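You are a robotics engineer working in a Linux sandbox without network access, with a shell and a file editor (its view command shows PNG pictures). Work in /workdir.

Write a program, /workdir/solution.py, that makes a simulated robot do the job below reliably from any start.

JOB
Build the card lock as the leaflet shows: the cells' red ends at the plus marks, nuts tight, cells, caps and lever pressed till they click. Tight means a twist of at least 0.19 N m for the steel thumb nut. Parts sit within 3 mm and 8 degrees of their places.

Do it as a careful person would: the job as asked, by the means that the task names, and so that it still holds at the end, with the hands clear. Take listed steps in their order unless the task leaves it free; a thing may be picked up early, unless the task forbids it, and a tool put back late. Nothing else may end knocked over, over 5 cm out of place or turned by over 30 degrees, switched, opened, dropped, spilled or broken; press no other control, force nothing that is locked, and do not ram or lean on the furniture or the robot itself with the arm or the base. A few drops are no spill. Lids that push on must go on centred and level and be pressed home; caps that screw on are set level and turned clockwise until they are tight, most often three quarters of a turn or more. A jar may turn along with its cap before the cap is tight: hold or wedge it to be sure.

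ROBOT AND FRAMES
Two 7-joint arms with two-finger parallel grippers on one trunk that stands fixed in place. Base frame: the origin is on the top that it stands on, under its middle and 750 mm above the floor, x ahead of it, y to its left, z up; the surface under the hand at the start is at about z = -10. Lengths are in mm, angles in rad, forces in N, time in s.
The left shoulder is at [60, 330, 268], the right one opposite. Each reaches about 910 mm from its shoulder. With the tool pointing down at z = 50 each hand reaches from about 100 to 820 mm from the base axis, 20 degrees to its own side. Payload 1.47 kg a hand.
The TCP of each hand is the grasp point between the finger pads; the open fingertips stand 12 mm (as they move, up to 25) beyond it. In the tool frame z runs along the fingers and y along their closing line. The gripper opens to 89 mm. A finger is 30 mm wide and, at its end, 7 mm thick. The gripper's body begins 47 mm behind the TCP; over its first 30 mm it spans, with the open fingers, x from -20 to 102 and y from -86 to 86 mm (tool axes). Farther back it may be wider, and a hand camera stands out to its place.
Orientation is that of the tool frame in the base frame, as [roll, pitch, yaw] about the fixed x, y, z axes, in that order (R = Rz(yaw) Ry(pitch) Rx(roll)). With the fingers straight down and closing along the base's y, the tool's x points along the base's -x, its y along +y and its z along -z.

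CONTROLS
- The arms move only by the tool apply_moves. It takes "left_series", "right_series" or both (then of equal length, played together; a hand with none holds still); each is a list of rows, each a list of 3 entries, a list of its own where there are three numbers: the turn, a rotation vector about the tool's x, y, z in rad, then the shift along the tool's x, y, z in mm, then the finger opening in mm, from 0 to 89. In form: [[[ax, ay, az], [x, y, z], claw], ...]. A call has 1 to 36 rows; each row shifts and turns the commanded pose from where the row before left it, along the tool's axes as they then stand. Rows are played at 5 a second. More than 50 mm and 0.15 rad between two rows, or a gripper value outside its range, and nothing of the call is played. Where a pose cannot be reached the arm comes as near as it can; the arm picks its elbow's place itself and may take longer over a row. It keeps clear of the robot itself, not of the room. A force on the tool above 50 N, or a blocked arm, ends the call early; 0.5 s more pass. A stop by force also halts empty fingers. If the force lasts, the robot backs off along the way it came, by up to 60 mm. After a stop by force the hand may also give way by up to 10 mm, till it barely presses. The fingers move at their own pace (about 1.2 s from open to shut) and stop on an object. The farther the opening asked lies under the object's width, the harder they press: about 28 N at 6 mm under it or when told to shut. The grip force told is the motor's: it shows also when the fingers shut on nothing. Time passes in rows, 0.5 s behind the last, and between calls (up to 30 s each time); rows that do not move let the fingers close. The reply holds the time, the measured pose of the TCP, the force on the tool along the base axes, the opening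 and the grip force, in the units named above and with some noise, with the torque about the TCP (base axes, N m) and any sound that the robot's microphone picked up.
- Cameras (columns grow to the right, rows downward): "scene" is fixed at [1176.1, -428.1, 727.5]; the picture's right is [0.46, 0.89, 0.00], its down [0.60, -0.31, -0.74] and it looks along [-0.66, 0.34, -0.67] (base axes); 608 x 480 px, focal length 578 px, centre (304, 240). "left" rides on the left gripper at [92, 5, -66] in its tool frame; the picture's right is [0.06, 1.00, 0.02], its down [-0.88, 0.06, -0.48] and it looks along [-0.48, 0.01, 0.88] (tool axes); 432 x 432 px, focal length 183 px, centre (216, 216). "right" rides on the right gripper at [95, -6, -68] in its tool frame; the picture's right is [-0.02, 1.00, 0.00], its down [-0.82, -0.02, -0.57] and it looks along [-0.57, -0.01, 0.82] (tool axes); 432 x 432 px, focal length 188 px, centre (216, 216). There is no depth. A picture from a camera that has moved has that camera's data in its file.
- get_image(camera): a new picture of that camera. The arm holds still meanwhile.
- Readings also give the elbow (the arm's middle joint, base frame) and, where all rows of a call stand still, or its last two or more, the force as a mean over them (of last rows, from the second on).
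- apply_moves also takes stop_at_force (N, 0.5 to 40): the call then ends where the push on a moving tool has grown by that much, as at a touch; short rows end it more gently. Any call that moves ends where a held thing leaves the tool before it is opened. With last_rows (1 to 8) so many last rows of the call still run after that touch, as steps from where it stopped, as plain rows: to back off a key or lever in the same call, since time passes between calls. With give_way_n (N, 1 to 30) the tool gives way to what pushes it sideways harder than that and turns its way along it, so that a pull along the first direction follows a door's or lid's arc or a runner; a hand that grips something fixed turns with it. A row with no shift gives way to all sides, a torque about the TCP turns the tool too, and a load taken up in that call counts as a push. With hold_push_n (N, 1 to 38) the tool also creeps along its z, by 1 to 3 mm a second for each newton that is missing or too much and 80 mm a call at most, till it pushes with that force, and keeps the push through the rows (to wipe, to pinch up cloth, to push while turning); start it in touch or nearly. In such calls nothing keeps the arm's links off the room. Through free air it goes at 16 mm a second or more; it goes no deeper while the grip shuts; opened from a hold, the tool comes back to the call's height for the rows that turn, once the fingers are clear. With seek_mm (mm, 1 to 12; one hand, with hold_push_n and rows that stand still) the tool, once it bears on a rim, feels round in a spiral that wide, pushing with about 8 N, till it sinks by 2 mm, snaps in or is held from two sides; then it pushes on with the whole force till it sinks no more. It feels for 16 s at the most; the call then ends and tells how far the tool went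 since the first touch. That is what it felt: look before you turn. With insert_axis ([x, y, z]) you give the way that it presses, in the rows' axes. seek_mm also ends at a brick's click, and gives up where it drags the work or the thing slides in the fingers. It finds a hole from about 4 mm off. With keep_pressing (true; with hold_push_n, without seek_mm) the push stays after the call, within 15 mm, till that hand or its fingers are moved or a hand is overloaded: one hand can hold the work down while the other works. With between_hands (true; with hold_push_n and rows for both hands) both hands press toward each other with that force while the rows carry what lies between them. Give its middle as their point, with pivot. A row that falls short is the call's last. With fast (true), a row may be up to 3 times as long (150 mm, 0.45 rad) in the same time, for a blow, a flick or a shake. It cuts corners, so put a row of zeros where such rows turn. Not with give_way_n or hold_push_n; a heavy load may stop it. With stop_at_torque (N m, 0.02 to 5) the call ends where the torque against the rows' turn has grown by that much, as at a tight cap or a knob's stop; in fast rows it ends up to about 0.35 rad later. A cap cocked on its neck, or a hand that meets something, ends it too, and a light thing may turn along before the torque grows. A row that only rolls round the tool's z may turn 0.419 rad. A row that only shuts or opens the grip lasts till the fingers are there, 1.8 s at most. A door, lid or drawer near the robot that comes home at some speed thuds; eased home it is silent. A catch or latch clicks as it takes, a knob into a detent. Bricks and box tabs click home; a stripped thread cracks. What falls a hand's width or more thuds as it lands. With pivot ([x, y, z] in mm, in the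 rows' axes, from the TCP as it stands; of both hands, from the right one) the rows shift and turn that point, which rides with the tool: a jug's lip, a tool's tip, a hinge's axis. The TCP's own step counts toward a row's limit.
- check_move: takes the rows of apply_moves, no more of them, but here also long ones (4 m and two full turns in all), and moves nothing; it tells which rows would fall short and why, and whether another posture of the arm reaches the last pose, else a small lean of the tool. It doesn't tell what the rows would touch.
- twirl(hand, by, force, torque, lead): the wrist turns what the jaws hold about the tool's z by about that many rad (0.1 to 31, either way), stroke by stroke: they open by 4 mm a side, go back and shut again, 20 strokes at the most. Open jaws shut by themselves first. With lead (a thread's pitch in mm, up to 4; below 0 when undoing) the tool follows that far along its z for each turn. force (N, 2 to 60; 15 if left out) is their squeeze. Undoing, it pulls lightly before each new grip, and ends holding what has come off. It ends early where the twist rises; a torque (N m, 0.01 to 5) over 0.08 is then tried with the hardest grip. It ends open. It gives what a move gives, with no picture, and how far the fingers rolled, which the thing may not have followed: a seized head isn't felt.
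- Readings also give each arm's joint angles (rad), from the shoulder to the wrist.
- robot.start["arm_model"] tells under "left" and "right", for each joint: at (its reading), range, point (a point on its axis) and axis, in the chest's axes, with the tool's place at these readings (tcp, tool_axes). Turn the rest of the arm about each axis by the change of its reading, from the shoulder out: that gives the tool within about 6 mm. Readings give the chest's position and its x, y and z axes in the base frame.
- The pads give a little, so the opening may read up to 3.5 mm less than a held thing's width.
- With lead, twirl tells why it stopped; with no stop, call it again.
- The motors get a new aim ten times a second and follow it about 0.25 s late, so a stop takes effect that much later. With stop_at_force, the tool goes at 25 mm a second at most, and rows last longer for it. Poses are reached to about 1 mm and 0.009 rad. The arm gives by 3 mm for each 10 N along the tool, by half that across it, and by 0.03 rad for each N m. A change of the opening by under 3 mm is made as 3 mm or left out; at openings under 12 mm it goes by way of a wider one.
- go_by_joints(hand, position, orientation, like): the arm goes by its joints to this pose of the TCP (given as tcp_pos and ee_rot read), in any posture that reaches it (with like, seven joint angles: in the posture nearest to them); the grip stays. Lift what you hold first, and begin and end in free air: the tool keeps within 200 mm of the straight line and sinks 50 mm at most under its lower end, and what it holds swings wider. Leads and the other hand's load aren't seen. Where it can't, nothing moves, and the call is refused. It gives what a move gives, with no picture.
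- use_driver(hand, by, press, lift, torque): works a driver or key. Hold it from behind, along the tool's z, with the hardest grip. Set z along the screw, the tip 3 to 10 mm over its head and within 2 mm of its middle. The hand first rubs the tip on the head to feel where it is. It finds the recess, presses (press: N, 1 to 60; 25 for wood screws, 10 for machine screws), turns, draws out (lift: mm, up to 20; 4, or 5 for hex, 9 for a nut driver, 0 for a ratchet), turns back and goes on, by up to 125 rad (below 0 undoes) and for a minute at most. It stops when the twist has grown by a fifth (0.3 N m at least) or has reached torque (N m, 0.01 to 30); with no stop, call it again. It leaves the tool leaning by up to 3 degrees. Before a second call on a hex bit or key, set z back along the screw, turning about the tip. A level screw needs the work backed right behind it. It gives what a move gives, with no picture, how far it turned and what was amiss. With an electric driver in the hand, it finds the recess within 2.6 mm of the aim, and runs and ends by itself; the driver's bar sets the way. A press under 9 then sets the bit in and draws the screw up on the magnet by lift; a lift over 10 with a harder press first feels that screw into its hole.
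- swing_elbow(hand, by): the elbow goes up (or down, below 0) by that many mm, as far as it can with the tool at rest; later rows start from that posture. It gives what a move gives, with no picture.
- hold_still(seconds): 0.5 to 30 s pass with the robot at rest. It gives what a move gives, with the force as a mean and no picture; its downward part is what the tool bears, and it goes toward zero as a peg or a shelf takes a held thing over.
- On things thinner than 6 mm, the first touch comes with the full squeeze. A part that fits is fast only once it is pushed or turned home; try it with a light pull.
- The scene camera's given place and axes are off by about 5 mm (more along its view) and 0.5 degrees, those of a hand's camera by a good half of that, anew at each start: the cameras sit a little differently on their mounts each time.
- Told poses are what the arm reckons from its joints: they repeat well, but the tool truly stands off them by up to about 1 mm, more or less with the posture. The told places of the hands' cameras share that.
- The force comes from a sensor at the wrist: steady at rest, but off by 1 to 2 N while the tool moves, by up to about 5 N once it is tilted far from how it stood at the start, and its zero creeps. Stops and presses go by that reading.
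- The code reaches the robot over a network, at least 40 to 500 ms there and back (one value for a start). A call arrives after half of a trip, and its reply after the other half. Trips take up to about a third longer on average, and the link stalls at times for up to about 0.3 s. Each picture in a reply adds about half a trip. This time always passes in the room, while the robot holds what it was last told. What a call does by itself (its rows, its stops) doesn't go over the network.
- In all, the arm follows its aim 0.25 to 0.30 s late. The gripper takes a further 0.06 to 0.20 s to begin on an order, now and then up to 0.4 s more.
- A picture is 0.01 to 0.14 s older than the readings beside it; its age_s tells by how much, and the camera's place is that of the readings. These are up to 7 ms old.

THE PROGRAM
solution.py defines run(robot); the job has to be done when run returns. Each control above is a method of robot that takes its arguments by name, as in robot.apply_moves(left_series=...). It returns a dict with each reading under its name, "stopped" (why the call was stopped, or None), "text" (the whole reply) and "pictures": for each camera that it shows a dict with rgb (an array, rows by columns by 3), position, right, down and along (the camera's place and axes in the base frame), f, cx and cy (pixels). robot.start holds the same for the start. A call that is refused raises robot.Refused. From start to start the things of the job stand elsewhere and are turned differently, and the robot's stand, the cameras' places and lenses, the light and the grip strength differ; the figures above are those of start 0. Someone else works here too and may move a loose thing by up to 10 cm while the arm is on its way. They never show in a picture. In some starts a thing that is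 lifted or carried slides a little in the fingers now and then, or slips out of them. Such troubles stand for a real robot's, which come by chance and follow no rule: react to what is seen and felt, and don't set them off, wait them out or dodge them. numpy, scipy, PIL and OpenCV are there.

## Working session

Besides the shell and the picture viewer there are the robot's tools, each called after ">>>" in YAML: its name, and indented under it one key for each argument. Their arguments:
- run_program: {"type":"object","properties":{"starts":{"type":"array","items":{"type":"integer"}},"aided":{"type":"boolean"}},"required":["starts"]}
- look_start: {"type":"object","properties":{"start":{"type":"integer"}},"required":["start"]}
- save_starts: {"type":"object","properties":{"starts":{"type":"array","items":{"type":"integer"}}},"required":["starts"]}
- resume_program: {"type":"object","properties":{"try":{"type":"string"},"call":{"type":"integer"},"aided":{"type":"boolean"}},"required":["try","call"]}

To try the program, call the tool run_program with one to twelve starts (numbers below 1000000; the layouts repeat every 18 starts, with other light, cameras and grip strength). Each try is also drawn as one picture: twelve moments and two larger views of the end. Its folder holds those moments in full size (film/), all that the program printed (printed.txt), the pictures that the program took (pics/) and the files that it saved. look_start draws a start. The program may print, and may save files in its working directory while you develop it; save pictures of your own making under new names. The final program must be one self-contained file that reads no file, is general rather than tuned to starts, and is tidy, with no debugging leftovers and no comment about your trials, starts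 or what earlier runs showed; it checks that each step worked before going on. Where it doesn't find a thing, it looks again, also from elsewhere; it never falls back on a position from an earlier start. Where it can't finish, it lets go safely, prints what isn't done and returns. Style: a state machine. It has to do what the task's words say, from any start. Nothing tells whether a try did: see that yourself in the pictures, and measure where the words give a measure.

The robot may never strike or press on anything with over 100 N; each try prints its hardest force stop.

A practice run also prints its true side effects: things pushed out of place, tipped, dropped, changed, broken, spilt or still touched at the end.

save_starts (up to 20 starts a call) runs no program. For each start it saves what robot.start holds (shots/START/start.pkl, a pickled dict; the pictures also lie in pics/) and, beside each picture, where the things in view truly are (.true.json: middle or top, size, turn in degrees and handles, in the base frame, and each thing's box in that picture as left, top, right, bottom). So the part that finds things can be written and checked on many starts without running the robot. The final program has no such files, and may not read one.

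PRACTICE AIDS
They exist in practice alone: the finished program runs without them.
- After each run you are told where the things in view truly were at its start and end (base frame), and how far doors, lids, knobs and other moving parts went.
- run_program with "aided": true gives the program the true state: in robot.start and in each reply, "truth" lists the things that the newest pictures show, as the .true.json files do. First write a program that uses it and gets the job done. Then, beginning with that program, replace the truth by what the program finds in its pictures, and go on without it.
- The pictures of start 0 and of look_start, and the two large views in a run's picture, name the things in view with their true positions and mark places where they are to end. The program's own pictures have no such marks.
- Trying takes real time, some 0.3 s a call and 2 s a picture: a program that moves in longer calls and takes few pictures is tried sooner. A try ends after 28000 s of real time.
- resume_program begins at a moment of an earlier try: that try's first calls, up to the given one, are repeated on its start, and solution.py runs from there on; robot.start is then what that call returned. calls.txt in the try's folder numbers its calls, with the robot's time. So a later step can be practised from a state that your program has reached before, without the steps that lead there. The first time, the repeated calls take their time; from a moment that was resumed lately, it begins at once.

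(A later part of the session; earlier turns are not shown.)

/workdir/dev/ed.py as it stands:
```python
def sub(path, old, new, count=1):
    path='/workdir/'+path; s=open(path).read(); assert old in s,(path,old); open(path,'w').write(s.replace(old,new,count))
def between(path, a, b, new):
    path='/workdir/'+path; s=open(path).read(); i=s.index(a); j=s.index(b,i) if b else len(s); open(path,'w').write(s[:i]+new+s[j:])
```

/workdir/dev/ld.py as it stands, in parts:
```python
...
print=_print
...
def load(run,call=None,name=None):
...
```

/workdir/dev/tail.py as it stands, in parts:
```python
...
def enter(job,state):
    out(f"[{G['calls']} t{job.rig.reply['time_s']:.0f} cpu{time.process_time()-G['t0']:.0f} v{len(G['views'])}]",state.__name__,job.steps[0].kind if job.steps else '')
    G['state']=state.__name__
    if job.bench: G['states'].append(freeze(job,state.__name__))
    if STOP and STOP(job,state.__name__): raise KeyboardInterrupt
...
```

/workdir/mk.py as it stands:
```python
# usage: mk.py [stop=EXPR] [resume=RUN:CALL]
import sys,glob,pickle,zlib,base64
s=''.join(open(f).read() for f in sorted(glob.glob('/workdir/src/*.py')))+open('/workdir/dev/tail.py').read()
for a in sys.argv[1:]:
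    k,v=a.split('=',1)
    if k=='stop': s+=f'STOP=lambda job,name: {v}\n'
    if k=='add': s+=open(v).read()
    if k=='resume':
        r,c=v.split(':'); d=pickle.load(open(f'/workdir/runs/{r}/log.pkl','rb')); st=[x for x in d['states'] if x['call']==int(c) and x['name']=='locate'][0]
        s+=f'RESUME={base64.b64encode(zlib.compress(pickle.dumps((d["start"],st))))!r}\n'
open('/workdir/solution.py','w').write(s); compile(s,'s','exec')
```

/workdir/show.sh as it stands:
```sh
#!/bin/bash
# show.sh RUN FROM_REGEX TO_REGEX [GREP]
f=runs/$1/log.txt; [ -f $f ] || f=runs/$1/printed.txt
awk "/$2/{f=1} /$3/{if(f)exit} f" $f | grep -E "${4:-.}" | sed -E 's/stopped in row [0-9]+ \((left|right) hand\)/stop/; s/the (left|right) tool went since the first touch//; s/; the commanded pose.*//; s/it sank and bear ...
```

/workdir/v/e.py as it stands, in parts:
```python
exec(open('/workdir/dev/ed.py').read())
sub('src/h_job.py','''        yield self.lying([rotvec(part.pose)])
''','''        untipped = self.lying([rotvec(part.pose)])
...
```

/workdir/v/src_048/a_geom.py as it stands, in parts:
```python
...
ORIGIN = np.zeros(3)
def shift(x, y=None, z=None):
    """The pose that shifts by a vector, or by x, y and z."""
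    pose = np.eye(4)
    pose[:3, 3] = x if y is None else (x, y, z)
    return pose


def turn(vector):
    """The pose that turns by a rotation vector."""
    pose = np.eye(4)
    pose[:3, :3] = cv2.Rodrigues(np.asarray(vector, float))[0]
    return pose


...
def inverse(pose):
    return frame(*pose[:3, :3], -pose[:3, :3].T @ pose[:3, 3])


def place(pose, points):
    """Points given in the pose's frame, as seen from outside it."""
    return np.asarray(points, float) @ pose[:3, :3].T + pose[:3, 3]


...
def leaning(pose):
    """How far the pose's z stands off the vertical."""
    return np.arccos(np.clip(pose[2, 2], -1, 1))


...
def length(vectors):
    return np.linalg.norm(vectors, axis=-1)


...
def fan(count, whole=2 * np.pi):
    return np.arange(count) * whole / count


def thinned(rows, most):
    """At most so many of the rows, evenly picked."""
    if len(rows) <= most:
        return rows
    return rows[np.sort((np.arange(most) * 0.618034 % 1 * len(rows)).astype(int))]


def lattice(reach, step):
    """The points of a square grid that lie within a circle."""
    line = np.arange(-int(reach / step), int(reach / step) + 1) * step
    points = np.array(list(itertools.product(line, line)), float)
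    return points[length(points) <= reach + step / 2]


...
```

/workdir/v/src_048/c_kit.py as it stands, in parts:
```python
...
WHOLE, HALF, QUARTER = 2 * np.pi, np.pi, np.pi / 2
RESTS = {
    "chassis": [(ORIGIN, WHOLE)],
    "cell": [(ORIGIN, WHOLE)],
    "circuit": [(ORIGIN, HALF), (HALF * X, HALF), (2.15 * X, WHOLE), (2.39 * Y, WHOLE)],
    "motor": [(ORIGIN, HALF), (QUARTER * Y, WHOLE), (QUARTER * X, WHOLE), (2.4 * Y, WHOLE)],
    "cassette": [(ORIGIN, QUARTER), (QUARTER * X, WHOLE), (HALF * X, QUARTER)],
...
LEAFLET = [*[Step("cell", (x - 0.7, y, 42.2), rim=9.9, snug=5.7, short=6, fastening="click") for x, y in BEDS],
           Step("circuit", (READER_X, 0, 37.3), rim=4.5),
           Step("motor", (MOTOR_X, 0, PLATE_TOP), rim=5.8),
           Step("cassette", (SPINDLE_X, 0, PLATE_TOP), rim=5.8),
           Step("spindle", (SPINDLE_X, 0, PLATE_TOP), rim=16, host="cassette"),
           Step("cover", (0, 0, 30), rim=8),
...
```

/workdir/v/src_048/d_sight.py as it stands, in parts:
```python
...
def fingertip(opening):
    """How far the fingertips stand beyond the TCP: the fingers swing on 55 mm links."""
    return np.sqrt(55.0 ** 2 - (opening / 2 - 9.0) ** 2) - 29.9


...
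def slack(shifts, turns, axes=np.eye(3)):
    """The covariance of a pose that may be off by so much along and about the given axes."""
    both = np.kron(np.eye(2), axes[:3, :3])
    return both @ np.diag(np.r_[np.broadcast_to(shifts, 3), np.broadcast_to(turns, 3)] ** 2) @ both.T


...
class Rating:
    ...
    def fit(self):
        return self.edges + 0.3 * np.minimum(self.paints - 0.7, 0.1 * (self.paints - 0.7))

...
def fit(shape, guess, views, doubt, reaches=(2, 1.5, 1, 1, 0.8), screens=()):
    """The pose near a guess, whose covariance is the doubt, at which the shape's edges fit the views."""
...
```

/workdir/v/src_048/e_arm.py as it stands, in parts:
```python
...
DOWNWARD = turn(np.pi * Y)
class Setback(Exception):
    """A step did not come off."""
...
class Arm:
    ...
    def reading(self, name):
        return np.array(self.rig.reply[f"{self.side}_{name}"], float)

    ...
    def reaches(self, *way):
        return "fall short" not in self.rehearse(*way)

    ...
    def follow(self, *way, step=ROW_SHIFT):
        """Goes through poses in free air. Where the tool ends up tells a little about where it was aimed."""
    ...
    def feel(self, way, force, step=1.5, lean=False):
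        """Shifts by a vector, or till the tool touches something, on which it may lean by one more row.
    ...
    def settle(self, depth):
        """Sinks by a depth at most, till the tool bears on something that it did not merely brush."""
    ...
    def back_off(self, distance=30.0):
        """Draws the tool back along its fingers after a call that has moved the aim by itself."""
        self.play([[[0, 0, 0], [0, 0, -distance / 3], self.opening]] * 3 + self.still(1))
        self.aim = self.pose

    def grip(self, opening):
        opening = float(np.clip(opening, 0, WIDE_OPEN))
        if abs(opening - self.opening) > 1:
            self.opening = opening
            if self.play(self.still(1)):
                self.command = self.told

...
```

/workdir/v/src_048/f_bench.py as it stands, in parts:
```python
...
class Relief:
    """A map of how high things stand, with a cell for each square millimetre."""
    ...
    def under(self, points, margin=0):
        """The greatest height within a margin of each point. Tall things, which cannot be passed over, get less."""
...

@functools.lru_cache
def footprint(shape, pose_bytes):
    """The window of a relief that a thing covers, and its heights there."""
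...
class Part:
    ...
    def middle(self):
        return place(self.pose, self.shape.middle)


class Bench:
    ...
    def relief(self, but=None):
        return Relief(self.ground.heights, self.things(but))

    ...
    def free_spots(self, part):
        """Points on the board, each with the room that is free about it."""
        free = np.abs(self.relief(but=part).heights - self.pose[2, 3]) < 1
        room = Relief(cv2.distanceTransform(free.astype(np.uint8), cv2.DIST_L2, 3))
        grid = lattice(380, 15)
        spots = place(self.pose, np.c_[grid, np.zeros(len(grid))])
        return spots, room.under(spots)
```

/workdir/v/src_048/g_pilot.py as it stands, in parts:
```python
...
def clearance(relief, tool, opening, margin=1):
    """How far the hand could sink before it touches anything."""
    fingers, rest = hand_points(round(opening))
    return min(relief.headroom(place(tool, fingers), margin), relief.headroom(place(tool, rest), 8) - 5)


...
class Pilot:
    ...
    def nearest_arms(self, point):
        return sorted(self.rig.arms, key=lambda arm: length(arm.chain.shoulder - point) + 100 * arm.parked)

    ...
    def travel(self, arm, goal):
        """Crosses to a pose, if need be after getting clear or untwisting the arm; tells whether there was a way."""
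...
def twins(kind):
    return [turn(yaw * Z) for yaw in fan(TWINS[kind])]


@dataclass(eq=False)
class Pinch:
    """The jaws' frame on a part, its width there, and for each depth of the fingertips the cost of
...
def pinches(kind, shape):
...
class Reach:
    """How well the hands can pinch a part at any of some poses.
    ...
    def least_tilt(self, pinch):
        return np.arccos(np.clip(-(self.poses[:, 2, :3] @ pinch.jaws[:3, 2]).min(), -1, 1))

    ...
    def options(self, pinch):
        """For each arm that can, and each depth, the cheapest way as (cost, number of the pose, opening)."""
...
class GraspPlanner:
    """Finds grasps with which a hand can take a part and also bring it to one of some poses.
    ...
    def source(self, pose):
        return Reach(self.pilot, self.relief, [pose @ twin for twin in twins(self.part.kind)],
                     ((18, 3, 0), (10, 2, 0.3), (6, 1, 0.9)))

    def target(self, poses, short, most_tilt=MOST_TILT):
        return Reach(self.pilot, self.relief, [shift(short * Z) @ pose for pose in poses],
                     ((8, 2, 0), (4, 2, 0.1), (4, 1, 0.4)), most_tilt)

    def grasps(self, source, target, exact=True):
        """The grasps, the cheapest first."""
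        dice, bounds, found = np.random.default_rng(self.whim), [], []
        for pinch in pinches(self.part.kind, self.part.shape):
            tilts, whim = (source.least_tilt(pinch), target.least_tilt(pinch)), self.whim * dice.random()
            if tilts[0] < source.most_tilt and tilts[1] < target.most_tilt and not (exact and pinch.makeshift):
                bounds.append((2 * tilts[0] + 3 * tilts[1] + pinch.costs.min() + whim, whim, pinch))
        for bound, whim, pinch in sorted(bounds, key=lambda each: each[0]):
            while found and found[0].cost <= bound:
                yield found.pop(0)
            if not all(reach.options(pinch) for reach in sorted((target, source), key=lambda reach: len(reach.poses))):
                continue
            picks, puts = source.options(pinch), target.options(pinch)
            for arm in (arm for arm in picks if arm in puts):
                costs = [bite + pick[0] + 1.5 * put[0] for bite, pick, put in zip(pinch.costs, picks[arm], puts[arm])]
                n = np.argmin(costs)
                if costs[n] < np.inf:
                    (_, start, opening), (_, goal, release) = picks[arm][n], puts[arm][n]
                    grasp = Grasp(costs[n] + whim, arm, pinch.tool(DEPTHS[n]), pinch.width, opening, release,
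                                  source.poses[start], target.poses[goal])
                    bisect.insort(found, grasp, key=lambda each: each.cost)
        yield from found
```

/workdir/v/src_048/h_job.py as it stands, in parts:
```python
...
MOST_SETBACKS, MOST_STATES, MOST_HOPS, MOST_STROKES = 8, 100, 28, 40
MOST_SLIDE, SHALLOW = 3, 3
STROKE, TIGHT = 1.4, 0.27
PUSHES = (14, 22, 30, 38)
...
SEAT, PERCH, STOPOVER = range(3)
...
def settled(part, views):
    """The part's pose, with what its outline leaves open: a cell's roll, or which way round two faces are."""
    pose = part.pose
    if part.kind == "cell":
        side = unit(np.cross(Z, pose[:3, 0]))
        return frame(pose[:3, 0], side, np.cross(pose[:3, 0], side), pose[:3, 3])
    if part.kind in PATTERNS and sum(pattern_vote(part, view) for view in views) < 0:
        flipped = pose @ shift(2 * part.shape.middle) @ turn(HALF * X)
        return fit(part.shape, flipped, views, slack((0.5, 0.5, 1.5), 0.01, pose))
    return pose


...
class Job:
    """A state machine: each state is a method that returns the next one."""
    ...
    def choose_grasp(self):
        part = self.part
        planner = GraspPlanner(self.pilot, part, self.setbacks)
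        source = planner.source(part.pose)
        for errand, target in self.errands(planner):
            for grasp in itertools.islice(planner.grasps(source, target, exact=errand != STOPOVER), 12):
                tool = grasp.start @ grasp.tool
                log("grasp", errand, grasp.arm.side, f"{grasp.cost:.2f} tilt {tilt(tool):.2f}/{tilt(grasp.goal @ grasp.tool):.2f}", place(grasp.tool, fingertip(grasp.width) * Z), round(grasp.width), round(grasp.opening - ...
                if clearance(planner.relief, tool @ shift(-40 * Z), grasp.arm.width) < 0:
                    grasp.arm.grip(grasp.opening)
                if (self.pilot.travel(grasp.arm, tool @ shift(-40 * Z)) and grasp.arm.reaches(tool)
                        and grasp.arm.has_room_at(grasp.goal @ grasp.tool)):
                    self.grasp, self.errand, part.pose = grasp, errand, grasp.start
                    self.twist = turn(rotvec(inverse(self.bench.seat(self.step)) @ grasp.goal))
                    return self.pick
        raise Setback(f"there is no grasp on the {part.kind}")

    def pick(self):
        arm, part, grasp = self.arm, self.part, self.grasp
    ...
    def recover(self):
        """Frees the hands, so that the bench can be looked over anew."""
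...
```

```bash
cd /workdir && export OMP_NUM_THREADS=1 && python - <<'E'
exec(open('/workdir/dev/ed.py').read())
sub('src/g_pilot.py','''@dataclass(eq=False)
class Pinch:''','''def upended(shape, pose):
    return pose @ shift(2 * shape.middle) @ turn(HALF * X)


@dataclass(eq=False)
class Pinch:''')
sub('src/g_pilot.py','''        return Reach(self.pilot, self.relief, [pose @ twin for twin in twins(self.part.kind)],
''','''        ends = (pose, upended(self.part.shape, pose)) if self.part.kind == "spindle" else (pose,)
        return Reach(self.pilot, self.relief, [end @ twin for end in ends for twin in twins(self.part.kind)],
''')
sub('src/h_job.py','''        flipped = pose @ shift(2 * part.shape.middle) @ turn(HALF * X)
        return fit(part.shape, flipped, views, slack((0.5, 0.5, 1.5), 0.01, pose))
''','''        return fit(part.shape, upended(part.shape, pose), views, slack((0.5, 0.5, 1.5), 0.01, pose))
''')
E
python mk.py; cat > dev/mc.py <<'E'
# dropped parts: is there any grasp?
exec(open('/workdir/dev/ld.py').read())
import time,glob,os
def log(*a): pass
RUNS=['046_start126','046_start130','046_start135','046_start139','046_start69','044_start63','044_start67']
def cases(kind,n,seed=0):
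    dice=np.random.default_rng(seed)
    for run in RUNS:
        d=pickle.load(open(f'/workdir/runs/{run}/log.pkl','rb'))
        S=[s for s in d['states'] if s['name']=='choose_grasp' and LEAFLET[14-s['left']].kind==kind]
        firsts=list({s['left']:s for s in S[::-1]}.values())
        s=firsts[dice.integers(len(firsts))]
        job,view,st,d=load(run,s['call'],'choose_grasp'); b,part=job.bench,job.part
        origin=part.middle; relief=b.relief(but=part); shape=part.shape; hull=shape.hull
        offs=lattice(70,1.0); offs=offs[np.argsort(length(offs))]
        for i in range(n):
            t=0 if dice.random()<.5 else dice.random()
            spot=origin+t*(job.seat_middle-origin)+dice.normal(size=3)*25
            tip=RESTS[kind][dice.integers(len(RESTS[kind]))][0]
            if kind=='spindle': tip=RESTS[kind][1][0]
            pose=shift(spot)@turn(dice.random()*WHOLE*Z)@turn(tip)@shift(-shape.middle)
            P=place(pose,thinned(hull,500)); P[:,2]-=P[:,2].min()
            for o in offs:
                Q=P+(*o,0); g=b.ground.under(Q)
                if np.ptp(g)<1 and (Q[:,2]+g[0]-relief.under(Q)).min()>-.3: break
            else: continue
            part.pose=shift(*o,g[0]-place(pose,hull)[:,2].min())@pose
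            yield run,i,job
def graspable(job):
    part=job.part; planner=GraspPlanner(job.pilot,part,0); source=planner.source(part.pose)
    ps=sorted((p for p in pinches(part.kind,part.shape) if source.least_tilt(p)<1.15),key=source.least_tilt)
    return any(source.options(p) for p in ps)
if __name__=='__main__' and len(sys.argv)>2:
    for kind in sys.argv[2:]:
        bad=[];n=0;t=time.time()
        for run,i,job in cases(kind,int(sys.argv[1])):
            n+=1
            if not graspable(job):
                m=place(inverse(job.bench.pose),job.part.middle); bad.append(f'{run[9:]}/{i} ({m[0]:.0f},{m[1]:.0f}) x{job.part.middle[0]:.0f} l{leaning(job.part.pose):.1f}')
        print(kind,len(bad),'of',n,f'{time.time()-t:.0f}s',bad,flush=True)
E
timeout 570 python dev/mc.py 8 spindle cell motor circuit cassette nut cap lens lever; python final.py | tail -1
```

```text
spindle 5 of 56 15s ['126/3 (297,86) x860 l1.6', '130/6 (73,48) x408 l1.6', '139/5 (153,-4) x410 l1.6', '63/1 (152,-48) x333 l1.6', '63/2 (156,44) x425 l1.6']
cell 10 of 56 14s ['126/1 (-146,-52) x425 l0.0', '126/4 (-174,-20) x396 l0.0', '135/6 (-113,52) x456 l0.0', '139/1 (-173,24) x424 l0.0', '139/7 (-229,37) x435 l0.0', '69/0 (-87,57) x446 l0.0', '69/1 (-230,9) x405 l0.0', '67/2 (-133,49) x451 l0.0', '67/3 (-164,13) x413 l0.0', '67/6 (-17,48) x455 l0.0']
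motor 12 of 56 17s ['126/4 (-32,58) x533 l2.4', '126/7 (-13,56) x552 l1.6', '130/4 (-16,51) x414 l1.6', '130/6 (21,49) x411 l1.6', '135/3 (7,-52) x342 l1.6', '139/3 (69,60) x470 l1.6', '69/0 (159,14) x390 l1.6', '69/6 (110,-49) x330 l1.6', '63/1 (48,-57) x333 l1.6', '63/2 (72,55) x442 l1.6', '67/0 (106,60) x472 l1.6', '67/1 (96,51) x462 l1.6']
circuit 5 of 55 18s ['126/4 (177,-33) x746 l2.4', '126/7 (185,-23) x755 l2.1', '130/6 (-8,69) x432 l2.1', '139/5 (66,-60) x350 l2.4', '69/6 (104,-67) x312 l2.1']
cassette 1 of 55 16s ['130/4 (77,60) x420 l1.6']
nut 6 of 56 33s ['130/5 (-161,-19) x349 l1.6', '130/7 (-134,-52) x315 l1.6', '135/6 (-21,-56) x340 l1.6', '139/4 (19,53) x462 l1.6', '63/5 (-172,-42) x367 l1.6', '67/0 (-39,-50) x356 l1.6']
cap 7 of 56 24s ['126/1 (12,63) x577 l1.6', '126/4 (32,62) x597 l1.6', '130/6 (-37,60) x424 l1.6', '130/7 (0,-58) x305 l1.6', '139/5 (47,-49) x360 l1.6', '69/6 (-23,-62) x324 l1.6', '63/2 (-45,-61) x337 l1.6']
lens 7 of 56 33s ['130/6 (-58,-49) x316 l0.6', '130/7 (-26,-50) x314 l1.6', '135/7 (-6,-63) x332 l1.6', '139/7 (-89,-49) x355 l3.1', '63/2 (11,-52) x341 l0.7', '63/4 (22,-51) x342 l0.0', '67/1 (-45,-48) x357 l0.6']
lever 0 of 56 13s []
2387 lines; long: []
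```

```bash
cd /workdir && export OMP_NUM_THREADS=1 && python - <<'E'
exec(open('/workdir/dev/ed.py').read())
sub('src/f_bench.py','''        free = np.abs(self.relief(but=part).heights - self.pose[2, 3]) < 1
        room = Relief(cv2.distanceTransform(free.astype(np.uint8), cv2.DIST_L2, 3))
        grid = lattice(380, 15)
        spots = place(self.pose, np.c_[grid, np.zeros(len(grid))])
        return spots, room.under(spots)
''','''        room = room_in(np.abs(self.relief(but=part).heights - self.pose[2, 3]) < 1)
        grid = lattice(380, 15)
        spots = place(self.pose, np.c_[grid, np.zeros(len(grid))])
        return spots, room.under(spots)

    def way_out(self, part, distance):
        """The level shift of a given length that takes a part farthest from all that hems it in."""
        relief, hull = self.relief(but=part), place(part.pose, thinned(part.shape.hull, 200))
        room = room_in(relief.heights < np.median(relief.under(hull)) + 1)
        return max((place(turn(yaw * Z), distance * X) for yaw in fan(24)),
                   key=lambda way: sum(room.under(hull + share * way).min() ** 0.5 for share in np.linspace(0.2, 1, 5)))
''')
sub('src/f_bench.py','''@functools.lru_cache
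def footprint(''','''def room_in(free):
    """For each cell of a relief, how far off the nearest one lies that is not free."""
    return Relief(cv2.distanceTransform(free.astype(np.uint8), cv2.DIST_L2, 3))


@functools.lru_cache
def footprint(''')
sub('src/g_pilot.py','''        yield from found
''','''        yield from found

    def touches(self, way):
        """Poses in which the shut fingers rest on the part's top and can go along a way, the best first."""
        hull = place(self.part.pose, self.part.shape.hull)
        top = shift(hull[hull[:, 2] > hull[:, 2].max() - 1].mean(0) + fingertip(0) * Z)
        for margin, aside, yaw in itertools.product((3, 2, 1), (0, 6, -6, 12, -12, 15, -15), fan(12)):
            tool = top @ turn((np.arctan2(way[1], way[0]) + yaw) * Z) @ DOWNWARD @ shift(aside * X)
            if all(clearance(self.relief, shift(share * way) @ tool, 0, margin) > 2 for share in (0, 0.5, 1)):
                yield tool
''')
sub('src/h_job.py','''        raise Setback(f"there is no grasp on the {part.kind}")

''','''        if self.tally[self.step]["drags"] > self.setbacks:
            raise Setback(f"there is no grasp on the {part.kind}")
        return self.drag

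    def drag(self):
        """Draws a part that offers no grasp toward free room, under the shut fingers."""
        part, way = self.part, self.bench.way_out(self.part, DRAG)
        self.tally[self.step]["drags"] += 1
        for tool, arm in itertools.product(GraspPlanner(self.pilot, part, 0).touches(way),
                                           self.pilot.nearest_arms(part.middle)):
            if self.pilot.travel(arm, shift(60 * Z) @ tool) and arm.reaches(tool, shift(way) @ tool):
                arm.grip(0)
                arm.follow(shift(8 * Z) @ tool, step=8)
                arm.settle(12)
                log("drag", way, (arm.pose - tool)[:3, 3], place(inverse(tool), part.middle), arm.reading("ft_force"))
                left = arm.feel(way - Z, 10)
                log("dragged", left, arm.reading("ft_force"))
                part.pose = shift((1 - left / DRAG) * way) @ part.pose
                arm.back_off(45)
                return self.locate
        raise Setback(f"the fingers do not get at the {part.kind}")

''')
sub('src/h_job.py','MOST_SLIDE, SHALLOW = 3, 3\n','MOST_SLIDE, SHALLOW, DRAG = 3, 3, 30\n')
E
sed -n 1,8p src/f_bench.py; grep -n "UNSEEN_HEIGHT\|BERTH" src/f_bench.py | head -3; sed -n 330,412p src/f_bench.py
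```

```text
# ---------------------------------------------------------------------------
# What lies where
# ---------------------------------------------------------------------------

NEAREST_X, BERTH, TALL, BULKY, UNSEEN_HEIGHT = 70, 20, 150, 45, 25
FAINT, LIKELY, CERTAIN, PLAIN = 0.13, 0.23, 0.35, 0.42


5:NEAREST_X, BERTH, TALL, BULKY, UNSEEN_HEIGHT = 70, 20, 150, 45, 25
212:    def skyline(self, but=None, floor=UNSEEN_HEIGHT):
        found = [Part(step.kind, shape, *refine(shape, pose, views, slack(2, 3 / shape.radius), screens))
                 for pose in (seat, *ranked(shape, tries, views, screens)[:5])]
        return max(found, key=lambda part: (part.pose[2, 3] > seat[2, 3] - 2.5,
                                            part.rating.fit * min(1, 2 * part.rating.share)))

    def track(self, views, guess=None):
        """Follows the lock, which lies loose on the board; tells whether the views agree with where it then is."""
        lock, screens = self.lock, self.screens(but=self.lock)
        pose = lock.pose if guess is None else guess
        if rate(lock.shape, pose, views, screens).share < 0.08:
            return guess is None
        tries = []
        for spread in (0, 3, 8, 8):
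            doubt = slack((spread + 1, spread + 1, 0.01), (1e-5, 1e-5, 0.005 * (spread + 1)))
            pose = anneal(lock.shape, pose, views, doubt, screens) if spread else pose
            pose = fit(lock.shape, pose, views, doubt, screens=screens)
            tries.append((rate(lock.shape, pose, views, screens).edges - 0.1 / len(views) * bool(spread), pose))
            log("track", spread, (inverse(lock.pose) @ pose)[:2, 3], rotvec(inverse(lock.pose) @ pose)[2] * 57.3, tries[-1][0])
            if tries[-1][0] > CERTAIN:
                break
        edges, pose = max(tries, key=lambda each: each[0])
        if edges > LIKELY:
            lock.pose = pose
        return edges > LIKELY

    def refind(self, views):
        """Looks for the lock farther off; tells whether the views show it."""
        lock = self.lock
        plan = Plan(views, lock.middle, 320, self.ground, self.screens(but=lock))
        guesses = (shift((lock.pose - pose)[2, 3] * Z) @ pose
                   for pose in plan.sightings(lock.shape, RESTS["chassis"][0]) if pose[:3, 0] @ lock.pose[:3, 0] > 0)
        return any(self.track(views, guess) for guess in itertools.islice(guesses, 2))

    def read_plus_marks(self, views):
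        """Notes the beds whose plus mark lies toward the chassis' -x."""
        for step in LEAFLET[:len(BEDS)]:
            marks = [(step.seat[0] + sign * along, step.seat[1], BED_TOP) for sign in SIGNS for along in (7, 9, 11)]
            marks = place(self.pose, np.multiply(marks, self.scale))
            reds = sum(sample(view.layer("red"), view.project(marks)[None])[0] * view.shows(marks).all()
                       for view in views)
            log("plus", reds)
            if reds[:3].sum() > reds[3:].sum():
                self.turned_beds.append(step)

    def seat(self, step):
        """The pose of a step's part once it is built in. A seat in a host stands as far off as the host does."""
        spot = np.multiply(step.seat, self.scale)
        for host, pose in self.built.items():
            if host.kind == step.host:
                unturned = swing(pose, -rotvec(pose)[2] * pose[:3, 2])
                spot[:2] = place(unturned, spot - np.multiply(host.seat, self.scale) + 15 * Z)[:2]
        return self.lock.pose @ shift(spot) @ turn(HALF * (step in self.turned_beds) * Z)

    def build_in(self, part, step):
        """From now on the part counts as a piece of the lock."""
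        self.built[step] = inverse(self.lock.pose) @ part.pose
        self.parts.remove(part)
        self.reshape()

    def drop_strays(self, views):
        """Parts that the views do not show in their seats count as loose again."""
        pieces = {step: (self.shapes[step.kind], self.lock.pose @ pose) for step, pose in self.built.items()}
        for step, piece in pieces.items():
            others = [other for other in pieces.values() if other is not piece]
            rating = rate(*piece, views, [(self.shapes["chassis"], self.lock.pose), *others])
            if not step.fastening and rating.share > 0.3: log("piece", step.kind, rating)
            if not step.fastening and rating.share > 0.4 and rating.edges < FAINT:
                self.parts.append(Part(step.kind, *piece, rating))
                del self.built[step]
                self.reshape()

    def reshape(self):
        solids = SOLIDS["chassis"]
        for step, pose in self.built.items():
            shape, nominal = self.shapes[step.kind], shift((1 / self.scale - 1) * pose[:3, 3]) @ pose
            solids = [solid for solid in solids if shape.gap(place(inverse(pose), solid.edges * self.scale)).max() > 1]
            solids += [solid.moved(nominal) for solid in SOLIDS[step.kind]]
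        self.lock.shape = Shape(solids, self.scale)

    def free_spots(self, part):
        """Points on the board, each with the room that is free about it."""
        room = room_in(np.abs(self.relief(but=part).heights - self.pose[2, 3]) < 1)
        grid = lattice(380, 15)
```

```bash
cd /workdir && export OMP_NUM_THREADS=1 && python - <<'E'
exec(open('/workdir/dev/ed.py').read())
sub('dev/mc.py',"""                m=place(inverse(job.bench.pose),job.part.middle); bad.append(f'{run[9:]}/{i} ({m[0]:.0f},{m[1]:.0f}) x{job.part.middle[0]:.0f} l{leaning(job.part.pose):.1f}')
""","""                m=place(inverse(job.bench.pose),job.part.middle); way=job.bench.way_out(job.part,DRAG); tool=next(GraspPlanner(job.pilot,job.part,0).touches(way),None)
                off='NONE' if tool is None else f'a{length(place(inverse(tool),job.part.middle)[:2]):.0f}'; job.part.pose=shift(way)@job.part.pose
                bad.append(f'({m[0]:.0f},{m[1]:.0f}) {(way@job.bench.pose[:3,:2]).round()} {off} {"ok" if graspable(job) else "STILL"}')
""")
E
python mk.py; timeout 570 python dev/mc.py 8 spindle cell motor circuit cassette nut cap lens
cat > dev/dragtest.py <<'E'

def _test(job,state):
    def until(state,*names):
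        for _ in range(14):
            if state.__name__ in names: return state
            enter(job,state); state=state()
        raise Setback('loop')
    until(job.find_chassis,'locate'); b=job.bench; order=list(LEAFLET)
    for kind,tip,x,side in CASES[int(abs(b.pose[0,3]*1000))%1]:
      try:
        LEAFLET[:]=sorted(order,key=lambda s:s.kind!=kind); job.part=None
        until(job.locate,'judge'); part=job.part
        planner=GraspPlanner(job.pilot,part,0); done=False
        for x,side in sorted(itertools.product((-100,-50,0,50,100),(1,-1)),key=lambda c:-room_in(np.abs(planner.relief.heights-b.pose[2,3])<1).under(place(b.pose,[(c[0]+d,c[1]*85,0) for d in (-35,0,35)])).min()+abs(c[0]-x)/50+(c[1]!=side)):
            for gap in (16,24):
                poses=[b.lock.pose@shift(x,side*90,0)@turn(y*Z)@turn(tip)@shift(-part.shape.middle) for y in fan(2)]
                poses=[shift((b.pose[2,3]-place(p,part.shape.hull)[:,2].min())*Z)@p for p in poses]
                poses=[shift(-side*b.lock.pose[:3,1]*((side*place(inverse(b.lock.pose)@p,part.shape.hull)[:,1]).min()-44.4*b.scale-gap))@p for p in poses]
                g=next(planner.grasps(planner.source(part.pose),planner.target(poses,2),exact=False),None)
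                if g and job.pilot.travel(g.arm,g.start@g.tool@shift(-40*Z)): done=True; break
            if done: break
        if not done: print('no set-up',kind); continue
        job.grasp,job.errand,part.pose=g,STOPOVER,g.start
        until(job.pick,'judge'); part=job.part
        gap=(side*place(inverse(b.lock.pose)@part.pose,part.shape.hull)[:,1]).min()-44.4*b.scale
        b.way_out=lambda p,d:-side*b.lock.pose[:3,1]*gap*(2 if kind=='cell' else 1)
        until(job.drag,'judge'); del b.way_out
        def gapnow(): return round((side*place(inverse(b.lock.pose)@job.part.pose,job.part.shape.hull)[:,1]).min()-44.4*b.scale,1),round(leaning(job.part.pose),2)
        before=gapnow()
        until(job.drag,'judge')
        print('TEST',kind,round(gap,1),before,'->',gapnow())
      except Setback as e:
        print('SETBACK',kind,e); b.__dict__.pop('way_out',None); job.recover()
Job.run=_test
CASES=[[('spindle',QUARTER*Y,100,1),('cell',ORIGIN,-100,1),('motor',QUARTER*X,0,-1),('lens',ORIGIN,-100,-1),('nut',QUARTER*X,0,1)]]
E
python mk.py add=dev/dragtest.py
```

```text
spindle 5 of 56 13s ['(297,86) [22. 20.] a12 STILL', '(73,48) [ 7. 29.] a15 ok', '(153,-4) [30. -1.] a15 ok', '(152,-48) [ 17. -25.] a15 ok', '(156,44) [19. 23.] a15 ok']
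cell 10 of 56 13s ['(-146,-52) [ -2. -30.] a12 ok', '(-174,-20) [-14.  27.] a6 ok', '(-113,52) [-3. 30.] a12 ok', '(-173,24) [ 1. 30.] a15 STILL', '(-229,37) [-29.  -7.] a0 ok', '(-87,57) [-2. 30.] a6 ok', '(-230,9) [ -6. -29.] a12 ok', '(-133,49) [ 1. 30.] a12 ok', '(-164,13) [-16. -25.] a6 ok', '(-17,48) [ 1. 30.] a12 ok']
motor 12 of 56 15s ['(-32,58) [ 2. 30.] a1 ok', '(-13,56) [ 2. 30.] a3 ok', '(-16,51) [-1. 30.] a3 ok', '(21,49) [-1. 30.] a3 ok', '(7,-52) [ -5. -30.] a3 ok', '(69,60) [ 1. 30.] a3 ok', '(159,14) [30.  2.] a3 ok', '(110,-49) [  2. -30.] a3 ok', '(48,-57) [  3. -30.] a3 ok', '(72,55) [19. 23.] a3 ok', '(106,60) [ 1. 30.] a3 ok', '(96,51) [ 1. 30.] a3 ok']
circuit 5 of 55 16s ['(177,-33) [30. -2.] a14 ok', '(185,-23) [30. -2.] a5 ok', '(-8,69) [-29.   7.] a5 ok', '(66,-60) [ -1. -30.] a13 ok', '(104,-67) [  2. -30.] a5 ok']
cassette 1 of 55 14s ['(77,60) [-1. 30.] a0 ok']
nut 6 of 56 31s ['(-161,-19) [-29.  -9.] a4 ok', '(-134,-52) [ -7. -29.] a9 ok', '(-21,-56) [  3. -30.] a10 ok', '(19,53) [ 1. 30.] a11 ok', '(-172,-42) [-23.  19.] a3 ok', '(-39,-50) [ -1. -30.] a3 ok']
cap 7 of 56 26s ['(12,63) [ 2. 30.] a1 ok', '(32,62) [ 2. 30.] a1 ok', '(-37,60) [-1. 30.] a1 ok', '(0,-58) [  1. -30.] a1 ok', '(47,-49) [  7. -29.] a1 ok', '(-23,-62) [  2. -30.] a1 ok', '(-45,-61) [ -5. -30.] a1 ok']
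lens 7 of 56 35s ['(-58,-49) [  1. -30.] a12 ok', '(-26,-50) [  1. -30.] a13 ok', '(-6,-63) [  3. -30.] a1 ok', '(-89,-49) [ -1. -30.] a12 ok', '(11,-52) [ -5. -30.] a13 ok', '(22,-51) [  3. -30.] a12 ok', '(-45,-48) [ -1. -30.] a14 ok']
```

>>> run_program:
  starts: [130,126,135]
  aided: true

```text
start 130: the program ran to its end; ended at 668 s after 338 calls; force stops 0; side effects: none; picture: runs/051_start130/film.png
truly, at the start (base frame, mm): spring cassette middle [431.0, -81.0, 16.0], turned 93.0 degrees; square spindle middle [415.0, -212.0, 33.0], turned -101.0 degrees; clutch motor middle [448.0, 61.0, 19.0], turned -32.0 degrees; reader circuit middle [338.0, -270.0, 12.0], turned -22.0 degrees; bronze lock cover middle [221.0, 32.0, 23.0], turned 93.0 degrees; lock cell middle [439.0, 346.0, 15.0], turned 88.0 degrees; lock cell middle [418.0, 266.0, 15.0], turned -108.0 degrees; lock cell middle [367.0, 343.0, 15.0], turned 92.0 degrees; lock cell middle [381.0, 268.0, 15.0], turned 88.0 degrees; steel thumb nut middle [340.0, 405.0, 7.0], turned 81.0 degrees; steel thumb nut middle [322.0, 271.0, 16.0], turned 89.0 degrees; round reader cap middle [198.0, 370.0, 15.0], turned 127.0 degrees; green signal lens middle [113.0, 207.0, 4.0], turned -166.0 degrees; door lever middle [140.0, -218.0, 14.0], turned -136.0 degrees; lock chassis middle [363.0, 69.0, 45.0], turned -92.0 degrees; card lock leaflet middle [611.0, 50.0, 127.0], turned -93.0 degrees
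truly, at the end (base frame, mm): spring cassette middle [431.0, -81.0, 16.0], turned 93.0 degrees; square spindle middle [318.0, 169.0, 13.0], turned -7.0 degrees; clutch motor middle [448.0, 61.0, 19.0], turned -32.0 degrees; reader circuit middle [338.0, -270.0, 12.0], turned -22.0 degrees; bronze lock cover middle [221.0, 32.0, 23.0], turned 93.0 degrees; lock cell middle [439.0, 346.0, 16.0], turned 88.0 degrees; lock cell middle [418.0, 266.0, 16.0], turned -108.0 degrees; lock cell middle [367.0, 343.0, 16.0], turned 92.0 degrees; lock cell middle [302.0, 173.0, 15.0], turned 89.0 degrees; steel thumb nut middle [322.0, 271.0, 16.0], turned 89.0 degrees; round reader cap middle [198.0, 370.0, 15.0], turned 127.0 degrees; green signal lens middle [307.0, 72.0, 15.0], turned -53.0 degrees; door lever middle [140.0, -218.0, 14.0], turned -136.0 degrees; card lock board middle [321.0, 70.0, 16.0], turned -92.0 degrees; lock chassis middle [363.0, 69.0, 45.0], turned -92.0 degrees; card lock leaflet middle [611.0, 50.0, 127.0], turned -93.0 degrees
[167] SETBACK spindle the left hand did not arrive: it fell short
[220] SETBACK cell the fingers do not get at the cell
[230] no set-up motor
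[323] TEST lens 16.2 (np.float64(2.2), np.float64(0.03)) -> (np.float64(8.1), np.float64(3.14))
[338] no set-up nut
[338] END left 14 t 667.3 MB 409

start 126: the program ran to its end; ended at 589 s after 313 calls; force stops 0; side effects: none; picture: runs/051_start126/film.png
truly, at the start (base frame, mm): spring cassette middle [290.0, -158.0, 10.0], turned 70.0 degrees; square spindle middle [859.0, 107.0, 28.0], turned -176.0 degrees; clutch motor middle [502.0, 132.0, 13.0], turned 29.0 degrees; reader circuit middle [829.0, 37.0, 10.0], turned 35.0 degrees; bronze lock cover middle [618.0, -135.0, 17.0], turned 155.0 degrees; lock cell middle [268.0, 76.0, 9.0], turned 11.0 degrees; lock cell middle [337.0, 106.0, 9.0], turned 180.0 degrees; lock cell middle [274.0, 43.0, 9.0], turned -177.0 degrees; lock cell middle [357.0, 47.0, 9.0], turned -177.0 degrees; steel thumb nut middle [306.0, -28.0, 10.0], turned -69.0 degrees; steel thumb nut middle [363.0, -18.0, 10.0], turned -21.0 degrees; round reader cap middle [632.0, 140.0, 9.0], turned 72.0 degrees; green signal lens middle [384.0, -151.0, 9.0], turned -6.0 degrees; door lever middle [862.0, -80.0, 13.0], turned -55.0 degrees; lock chassis middle [568.0, 45.0, 40.0], turned 3.0 degrees; card lock board middle [571.0, 1.0, 10.0], turned 3.0 degrees
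truly, at the end (base frame, mm): spring cassette middle [290.0, -158.0, 10.0], turned 70.0 degrees; square spindle middle [859.0, 107.0, 28.0], turned -176.0 degrees; clutch motor middle [502.0, 132.0, 13.0], turned 29.0 degrees; reader circuit middle [829.0, 37.0, 10.0], turned 35.0 degrees; bronze lock cover middle [618.0, -135.0, 17.0], turned 155.0 degrees; lock cell middle [621.0, -18.0, 9.0], turned -177.0 degrees; lock cell middle [337.0, 106.0, 9.0], turned 180.0 degrees; lock cell middle [274.0, 43.0, 9.0], turned -177.0 degrees; lock cell middle [357.0, 47.0, 9.0], turned -177.0 degrees; steel thumb nut middle [306.0, -28.0, 10.0], turned -69.0 degrees; steel thumb nut middle [363.0, -18.0, 10.0], turned -21.0 degrees; round reader cap middle [632.0, 140.0, 9.0], turned 72.0 degrees; green signal lens middle [525.0, -12.0, 9.0], turned 81.0 degrees; door lever middle [862.0, -80.0, 13.0], turned -55.0 degrees; lock chassis middle [568.0, 46.0, 40.0], turned 3.0 degrees; card lock board middle [571.0, 1.0, 10.0], turned 3.0 degrees
[140] no set-up spindle
[188] SETBACK cell the fingers do not get at the cell
[204] no set-up motor
[304] TEST lens 16.4 (np.float64(0.5), np.float64(0.1)) -> (np.float64(4.1), np.float64(0.58))
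[313] no set-up nut
[313] END left 14 t 588.2 MB 398

start 135: the program ran to its end; ended at 521 s after 277 calls; force stops 1, the hardest at 50 N; side effects: none; picture: runs/051_start135/film.png
truly, at the start (base frame, mm): spring cassette middle [500.0, -23.0, 17.0], turned 72.0 degrees; square spindle middle [434.0, -229.0, 34.0], turned -69.0 degrees; clutch motor middle [315.0, 19.0, 19.0], turned 41.0 degrees; reader circuit middle [359.0, -268.0, 17.0], turned -120.0 degrees; bronze lock cover middle [205.0, 184.0, 23.0], turned 81.0 degrees; lock cell middle [489.0, 323.0, 16.0], turned 85.0 degrees; lock cell middle [483.0, 230.0, 16.0], turned -99.0 degrees; lock cell middle [417.0, 347.0, 16.0], turned 81.0 degrees; lock cell middle [410.0, 259.0, 16.0], turned 84.0 degrees; steel thumb nut middle [343.0, 333.0, 16.0], turned -141.0 degrees; steel thumb nut middle [344.0, 250.0, 16.0], turned 138.0 degrees; round reader cap middle [300.0, 404.0, 7.0], turned -170.0 degrees; green signal lens middle [163.0, 22.0, 4.0], turned -142.0 degrees; door lever middle [152.0, -189.0, 14.0], turned -158.0 degrees; lock chassis middle [394.0, 41.0, 46.0], turned -95.0 degrees; card lock board middle [351.0, 45.0, 16.0], turned -95.0 degrees
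truly, at the end (base frame, mm): spring cassette middle [500.0, -23.0, 17.0], turned 72.0 degrees; square spindle middle [353.0, 147.0, 13.0], turned 16.0 degrees; clutch motor middle [315.0, 19.0, 19.0], turned 41.0 degrees; reader circuit middle [359.0, -268.0, 17.0], turned -120.0 degrees; bronze lock cover middle [205.0, 184.0, 23.0], turned 81.0 degrees; lock cell middle [489.0, 323.0, 16.0], turned 85.0 degrees; lock cell middle [483.0, 230.0, 16.0], turned -99.0 degrees; lock cell middle [417.0, 347.0, 16.0], turned 81.0 degrees; lock cell middle [337.0, 146.0, 16.0], turned -95.0 degrees; steel thumb nut middle [343.0, 333.0, 16.0], turned -141.0 degrees; steel thumb nut middle [344.0, 250.0, 16.0], turned 138.0 degrees; round reader cap middle [300.0, 404.0, 7.0], turned -170.0 degrees; door lever middle [152.0, -189.0, 14.0], turned -158.0 degrees; card lock board middle [351.0, 45.0, 16.0], turned -95.0 degrees; lock chassis middle [395.0, 41.0, 46.0], turned -95.0 degrees
[173] LEANT apply_moves stops so far: 1, the hardest at 50 N
[173] SETBACK spindle the left hand did not arrive: stopped in row 3 (left hand): the force on the tool passed its limit at 50 N (the readings are from afte
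[214] SETBACK cell the fingers do not get at the cell
[225] no set-up motor
[259] SETBACK lens the fingers do not get at the lens
[277] no set-up nut
[277] END left 14 t 520.3 MB 400
```

```bash
cd /workdir; for s in 130 135; do echo == $s; ./show.sh 051_start$s 'judge spindle' 'locate cell' | cut -c1-200; done; for s in 130 126; do echo == $s; ./show.sh 051_start$s 'drag lens' 'locate nut' | cut -c1-200; done
```

```text
== 130
== 135
== 130
[283 t558 cpu169 v62] drag lens
 brushed 3.42 [0. -0.3 0.2]
 brushed 3.42 [0.2 -0.5 0.4]
 brushed 3.42 [0.3 -0.1 0.4]
 drag [16.24 -0.59 -0.] [0.01 -0.03 -0.62] [-12.05 0.04 30.87] [0.1 0. 0.5]
 dragged 0.02 [-1.5 0.3 2.8]
[293 t580 cpu169 v62] locate lens
 track 0 [0.07 0.06] -0.00 0.44
 close 53 lens [312.6 71.5 16.1] z [-0.02 -0.01 1.] <m0.53 e0.53 p0.88 s1.00> err [-0.4 -0.5 1.1] tilt 0 yaw -53.0
[304 t605 cpu172 v65] drag lens
 drag [-30. 0. 0.] [0.13 -0.02 -1.23] [-12.09 0.14 30.87] [0.2 0.2 0.5]
 dragged 1.08 [-0.2 0. -0.1]
[313 t626 cpu172 v65] locate lens
 close 57 lens [306.7 71.9 16.] z [0. -0. 1.] <m0.54 e0.54 p0.96 s0.98> err [-0.3 -0.1 1.] tilt 0 yaw -53.0
TEST lens 16.2 (np.float64(2.2), np.float64(0.03)) -> (np.float64(8.1), np.float64(3.14))
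== 126
[255 t486 cpu172 v59] drag lens
 brushed 3.12 [0. 0.2 0.7]
 brushed 3.12 [-0.1 0.1 0.8]
 brushed 3.12 [0. 0.1 0.8]
 drag [-0.9 16.35 0.] [0.64 -0.67 -0.86] [-12.01 -0.01 31.22] [-0.2 -0.3 0.9]
 dragged 0.52 [0.2 -2.1 2.9]
[266 t508 cpu172 v59] locate lens
 track 0 [-0.01 0.2] 0.10 0.41
 close 49 lens [523.7 -8.9 10.4] z [-0.07 -0.07 1.] <m0.49 e0.49 p0.87 s0.95> err [0.7 0.1 1.4] tilt 0 yaw 86.0
[281 t531 cpu175 v62] drag lens
 drag [15. -25.98 0.] [0.33 -0.49 -1.44] [-14.99 0.28 31.28] [-0.2 -0.1 0.8]
 dragged -0.28 [-0.1 -0.2 0.1]
[291 t552 cpu175 v62] locate lens
 close 55 lens [525.5 -12.9 10.2] z [0.27 -0.48 0.83] <m0.55 e0.55 p0.90 s0.99> err [0.5 -0.9 1.2] tilt 34 yaw 81.0
TEST lens 16.4 (np.float64(0.5), np.float64(0.1)) -> (np.float64(4.1), np.float64(0.58))
```

```bash
cd /workdir && for s in 130 135; do echo == $s; ./show.sh 051_start$s 'locate spindle' 'pick cell' | cut -c1-220; done; ./show.sh 051_start135 'pick lens' 'locate nut' | cut -c1-220 | awk 'NR<25'
```

```text
== 130
[100 t155 cpu121 v29] locate spindle
 close 48 spindle [413.8 -211.6 33.1] z [0.03 -0.01 1.] <m0.37 e0.40 p0.70 s0.79> err [-1.2 0.4 0.1] tilt 0 yaw -101.0
[114 t207 cpu125 v32] locate spindle
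 close 52 spindle [414.2 -211.5 33.4] z [0. -0.01 1.] <m0.41 e0.45 p0.70 s0.80> err [-0.8 0.5 0.4] tilt 0 yaw -101.0
[126 t230 cpu130 v35] pick spindle
 pregrasp [0.13 -0.02 -0.01] <m0.24 e0.27 p0.87 s0.75>
 left -1.07 width 0.85 28.1 [0.9 -0.3 -0.2]
 hold v36 [0.17 0.24] [0.1 0.4 0.1] [-0.2 0. 0.1] [0.9 1.2 0.9] [-1.3 -1. 0.7] err [-0.2 0.7 -0.7]
[132 t240 cpu130 v37] set_down spindle
 hold v37 [0.26 0.44] [0.1 0.1 0.1] [0. -0. 0.1] [-0.3 0.5 1.3] [-0.9 -0.1 1.6] err [-0.9 -0.4 -1.]
[141 t262 cpu130 v38] locate spindle
 track 0 [-0.04 0.26] -0.04 0.49
 close 57 spindle [303.4 170.3 12.3] z [0.13 0.99 -0.] <m0.54 e0.53 p0.98 s1.00> err [-0.6 -0.7 -0.7] tilt 90 yaw -6.0
[155 t286 cpu134 v41] drag spindle
 drag [15. -0.47 -0.] [1.25 -0.1 0.45] [-15. 0.26 27.99] [-1.1 0.7 2.7]
 dragged -0.37 [-3.2 -0.3 5.1]
[164 t311 cpu134 v41] locate spindle
 MISS 167 [-3.79 -0.5 -13.8] [-0.08 0.44 -0.06]
SETBACK spindle the left hand did not arrive: it fell short
[169 t320 cpu134 v41] locate cell
 close 56 cell [381.4 267.4 15.5] z [-0.17 0.01 0.99] <m0.53 e0.53 p0.86 s1.00> err [0.4 -0.6 -0.5] tilt 15 yaw 88.0
 MISS 185 [-0.77 3.49 0.22] [0.13 -0.06 0.58]
== 135
[114 t166 cpu158 v33] locate spindle
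 close 50 spindle [433.9 -229.1 33.8] z [-0. -0. 1.] <m0.47 e0.46 p0.95 s1.01> err [-0.1 -0.1 -0.2] tilt 0 yaw -69.0
[131 t224 cpu160 v36] pick spindle
 pregrasp [0.25 0.15 -0.01] <m0.32 e0.33 p0.84 s0.92>
 left -1.32 width 0.09 28.1 [0.1 1.2 1.]
 SLID v37 [0.06 0.19] [0. 0.1 0.] [0. -0. -0.] [0.1 1.2 -0.1] [-0.2 -0.9 0.5] err [-0.4 -0.1 0.5]
[137 t233 cpu160 v38] set_down spindle
 hold v38 [0.31 0.38] [-0.1 0.3 -0.1] [-0.1 -0. 0.1] [-0.3 0.2 0.1] [-2.2 -0.1 1.8] err [-2. 0.3 0.6]
[145 t254 cpu160 v39] locate spindle
 track 0 [-0.23 0.17] -0.00 0.49
 close 57 spindle [341. 149.1 12.3] z [0.22 0.98 0.] <m0.54 e0.53 p0.89 s1.00> err [0. 0.1 -0.7] tilt 90 yaw 16.0
[162 t287 cpu164 v42] drag spindle
 drag [12.34 -1.05 -0.] [1.04 -0.26 0.94] [-12.2 0.26 28.11] [-0.6 0.1 3.]
 dragged -0.14 [-3.3 -0.4 5.9]
[170 t311 cpu164 v42] locate spindle
LEANT apply_moves stops so far: 1, the hardest at 50 N
 MISS 173 [-3.77 0.65 -12.86] [0.09 0.05 -0.14]
SETBACK spindle the left hand did not arrive: stop: the force on the tool passed its limit at 50 N (the readings are from after the stop)
[175 t318 cpu164 v42] locate cell
 close 55 cell [410.2 257.9 15.5] z [-0.03 -0. 1.] <m0.52 e0.52 p0.83 s0.97> err [0.2 -1.1 -0.5] tilt 15 yaw 84.0
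[247 t469 cpu195 v57] pick lens
 pregrasp [0.08 -0.14 0.02] <m0.03 e0.18 p0.26 s0.29>
[248 t469 cpu195 v58] locate lens
 close 57 lens [162.5 21.6 4.4] z [-0.01 0. 1.] <m0.54 e0.56 p0.65 s0.97> err [-0.5 -0.4 0.4] tilt 0 yaw -142.0
[259 t490 cpu197 v61] drag lens
SETBACK lens the fingers do not get at the lens
```

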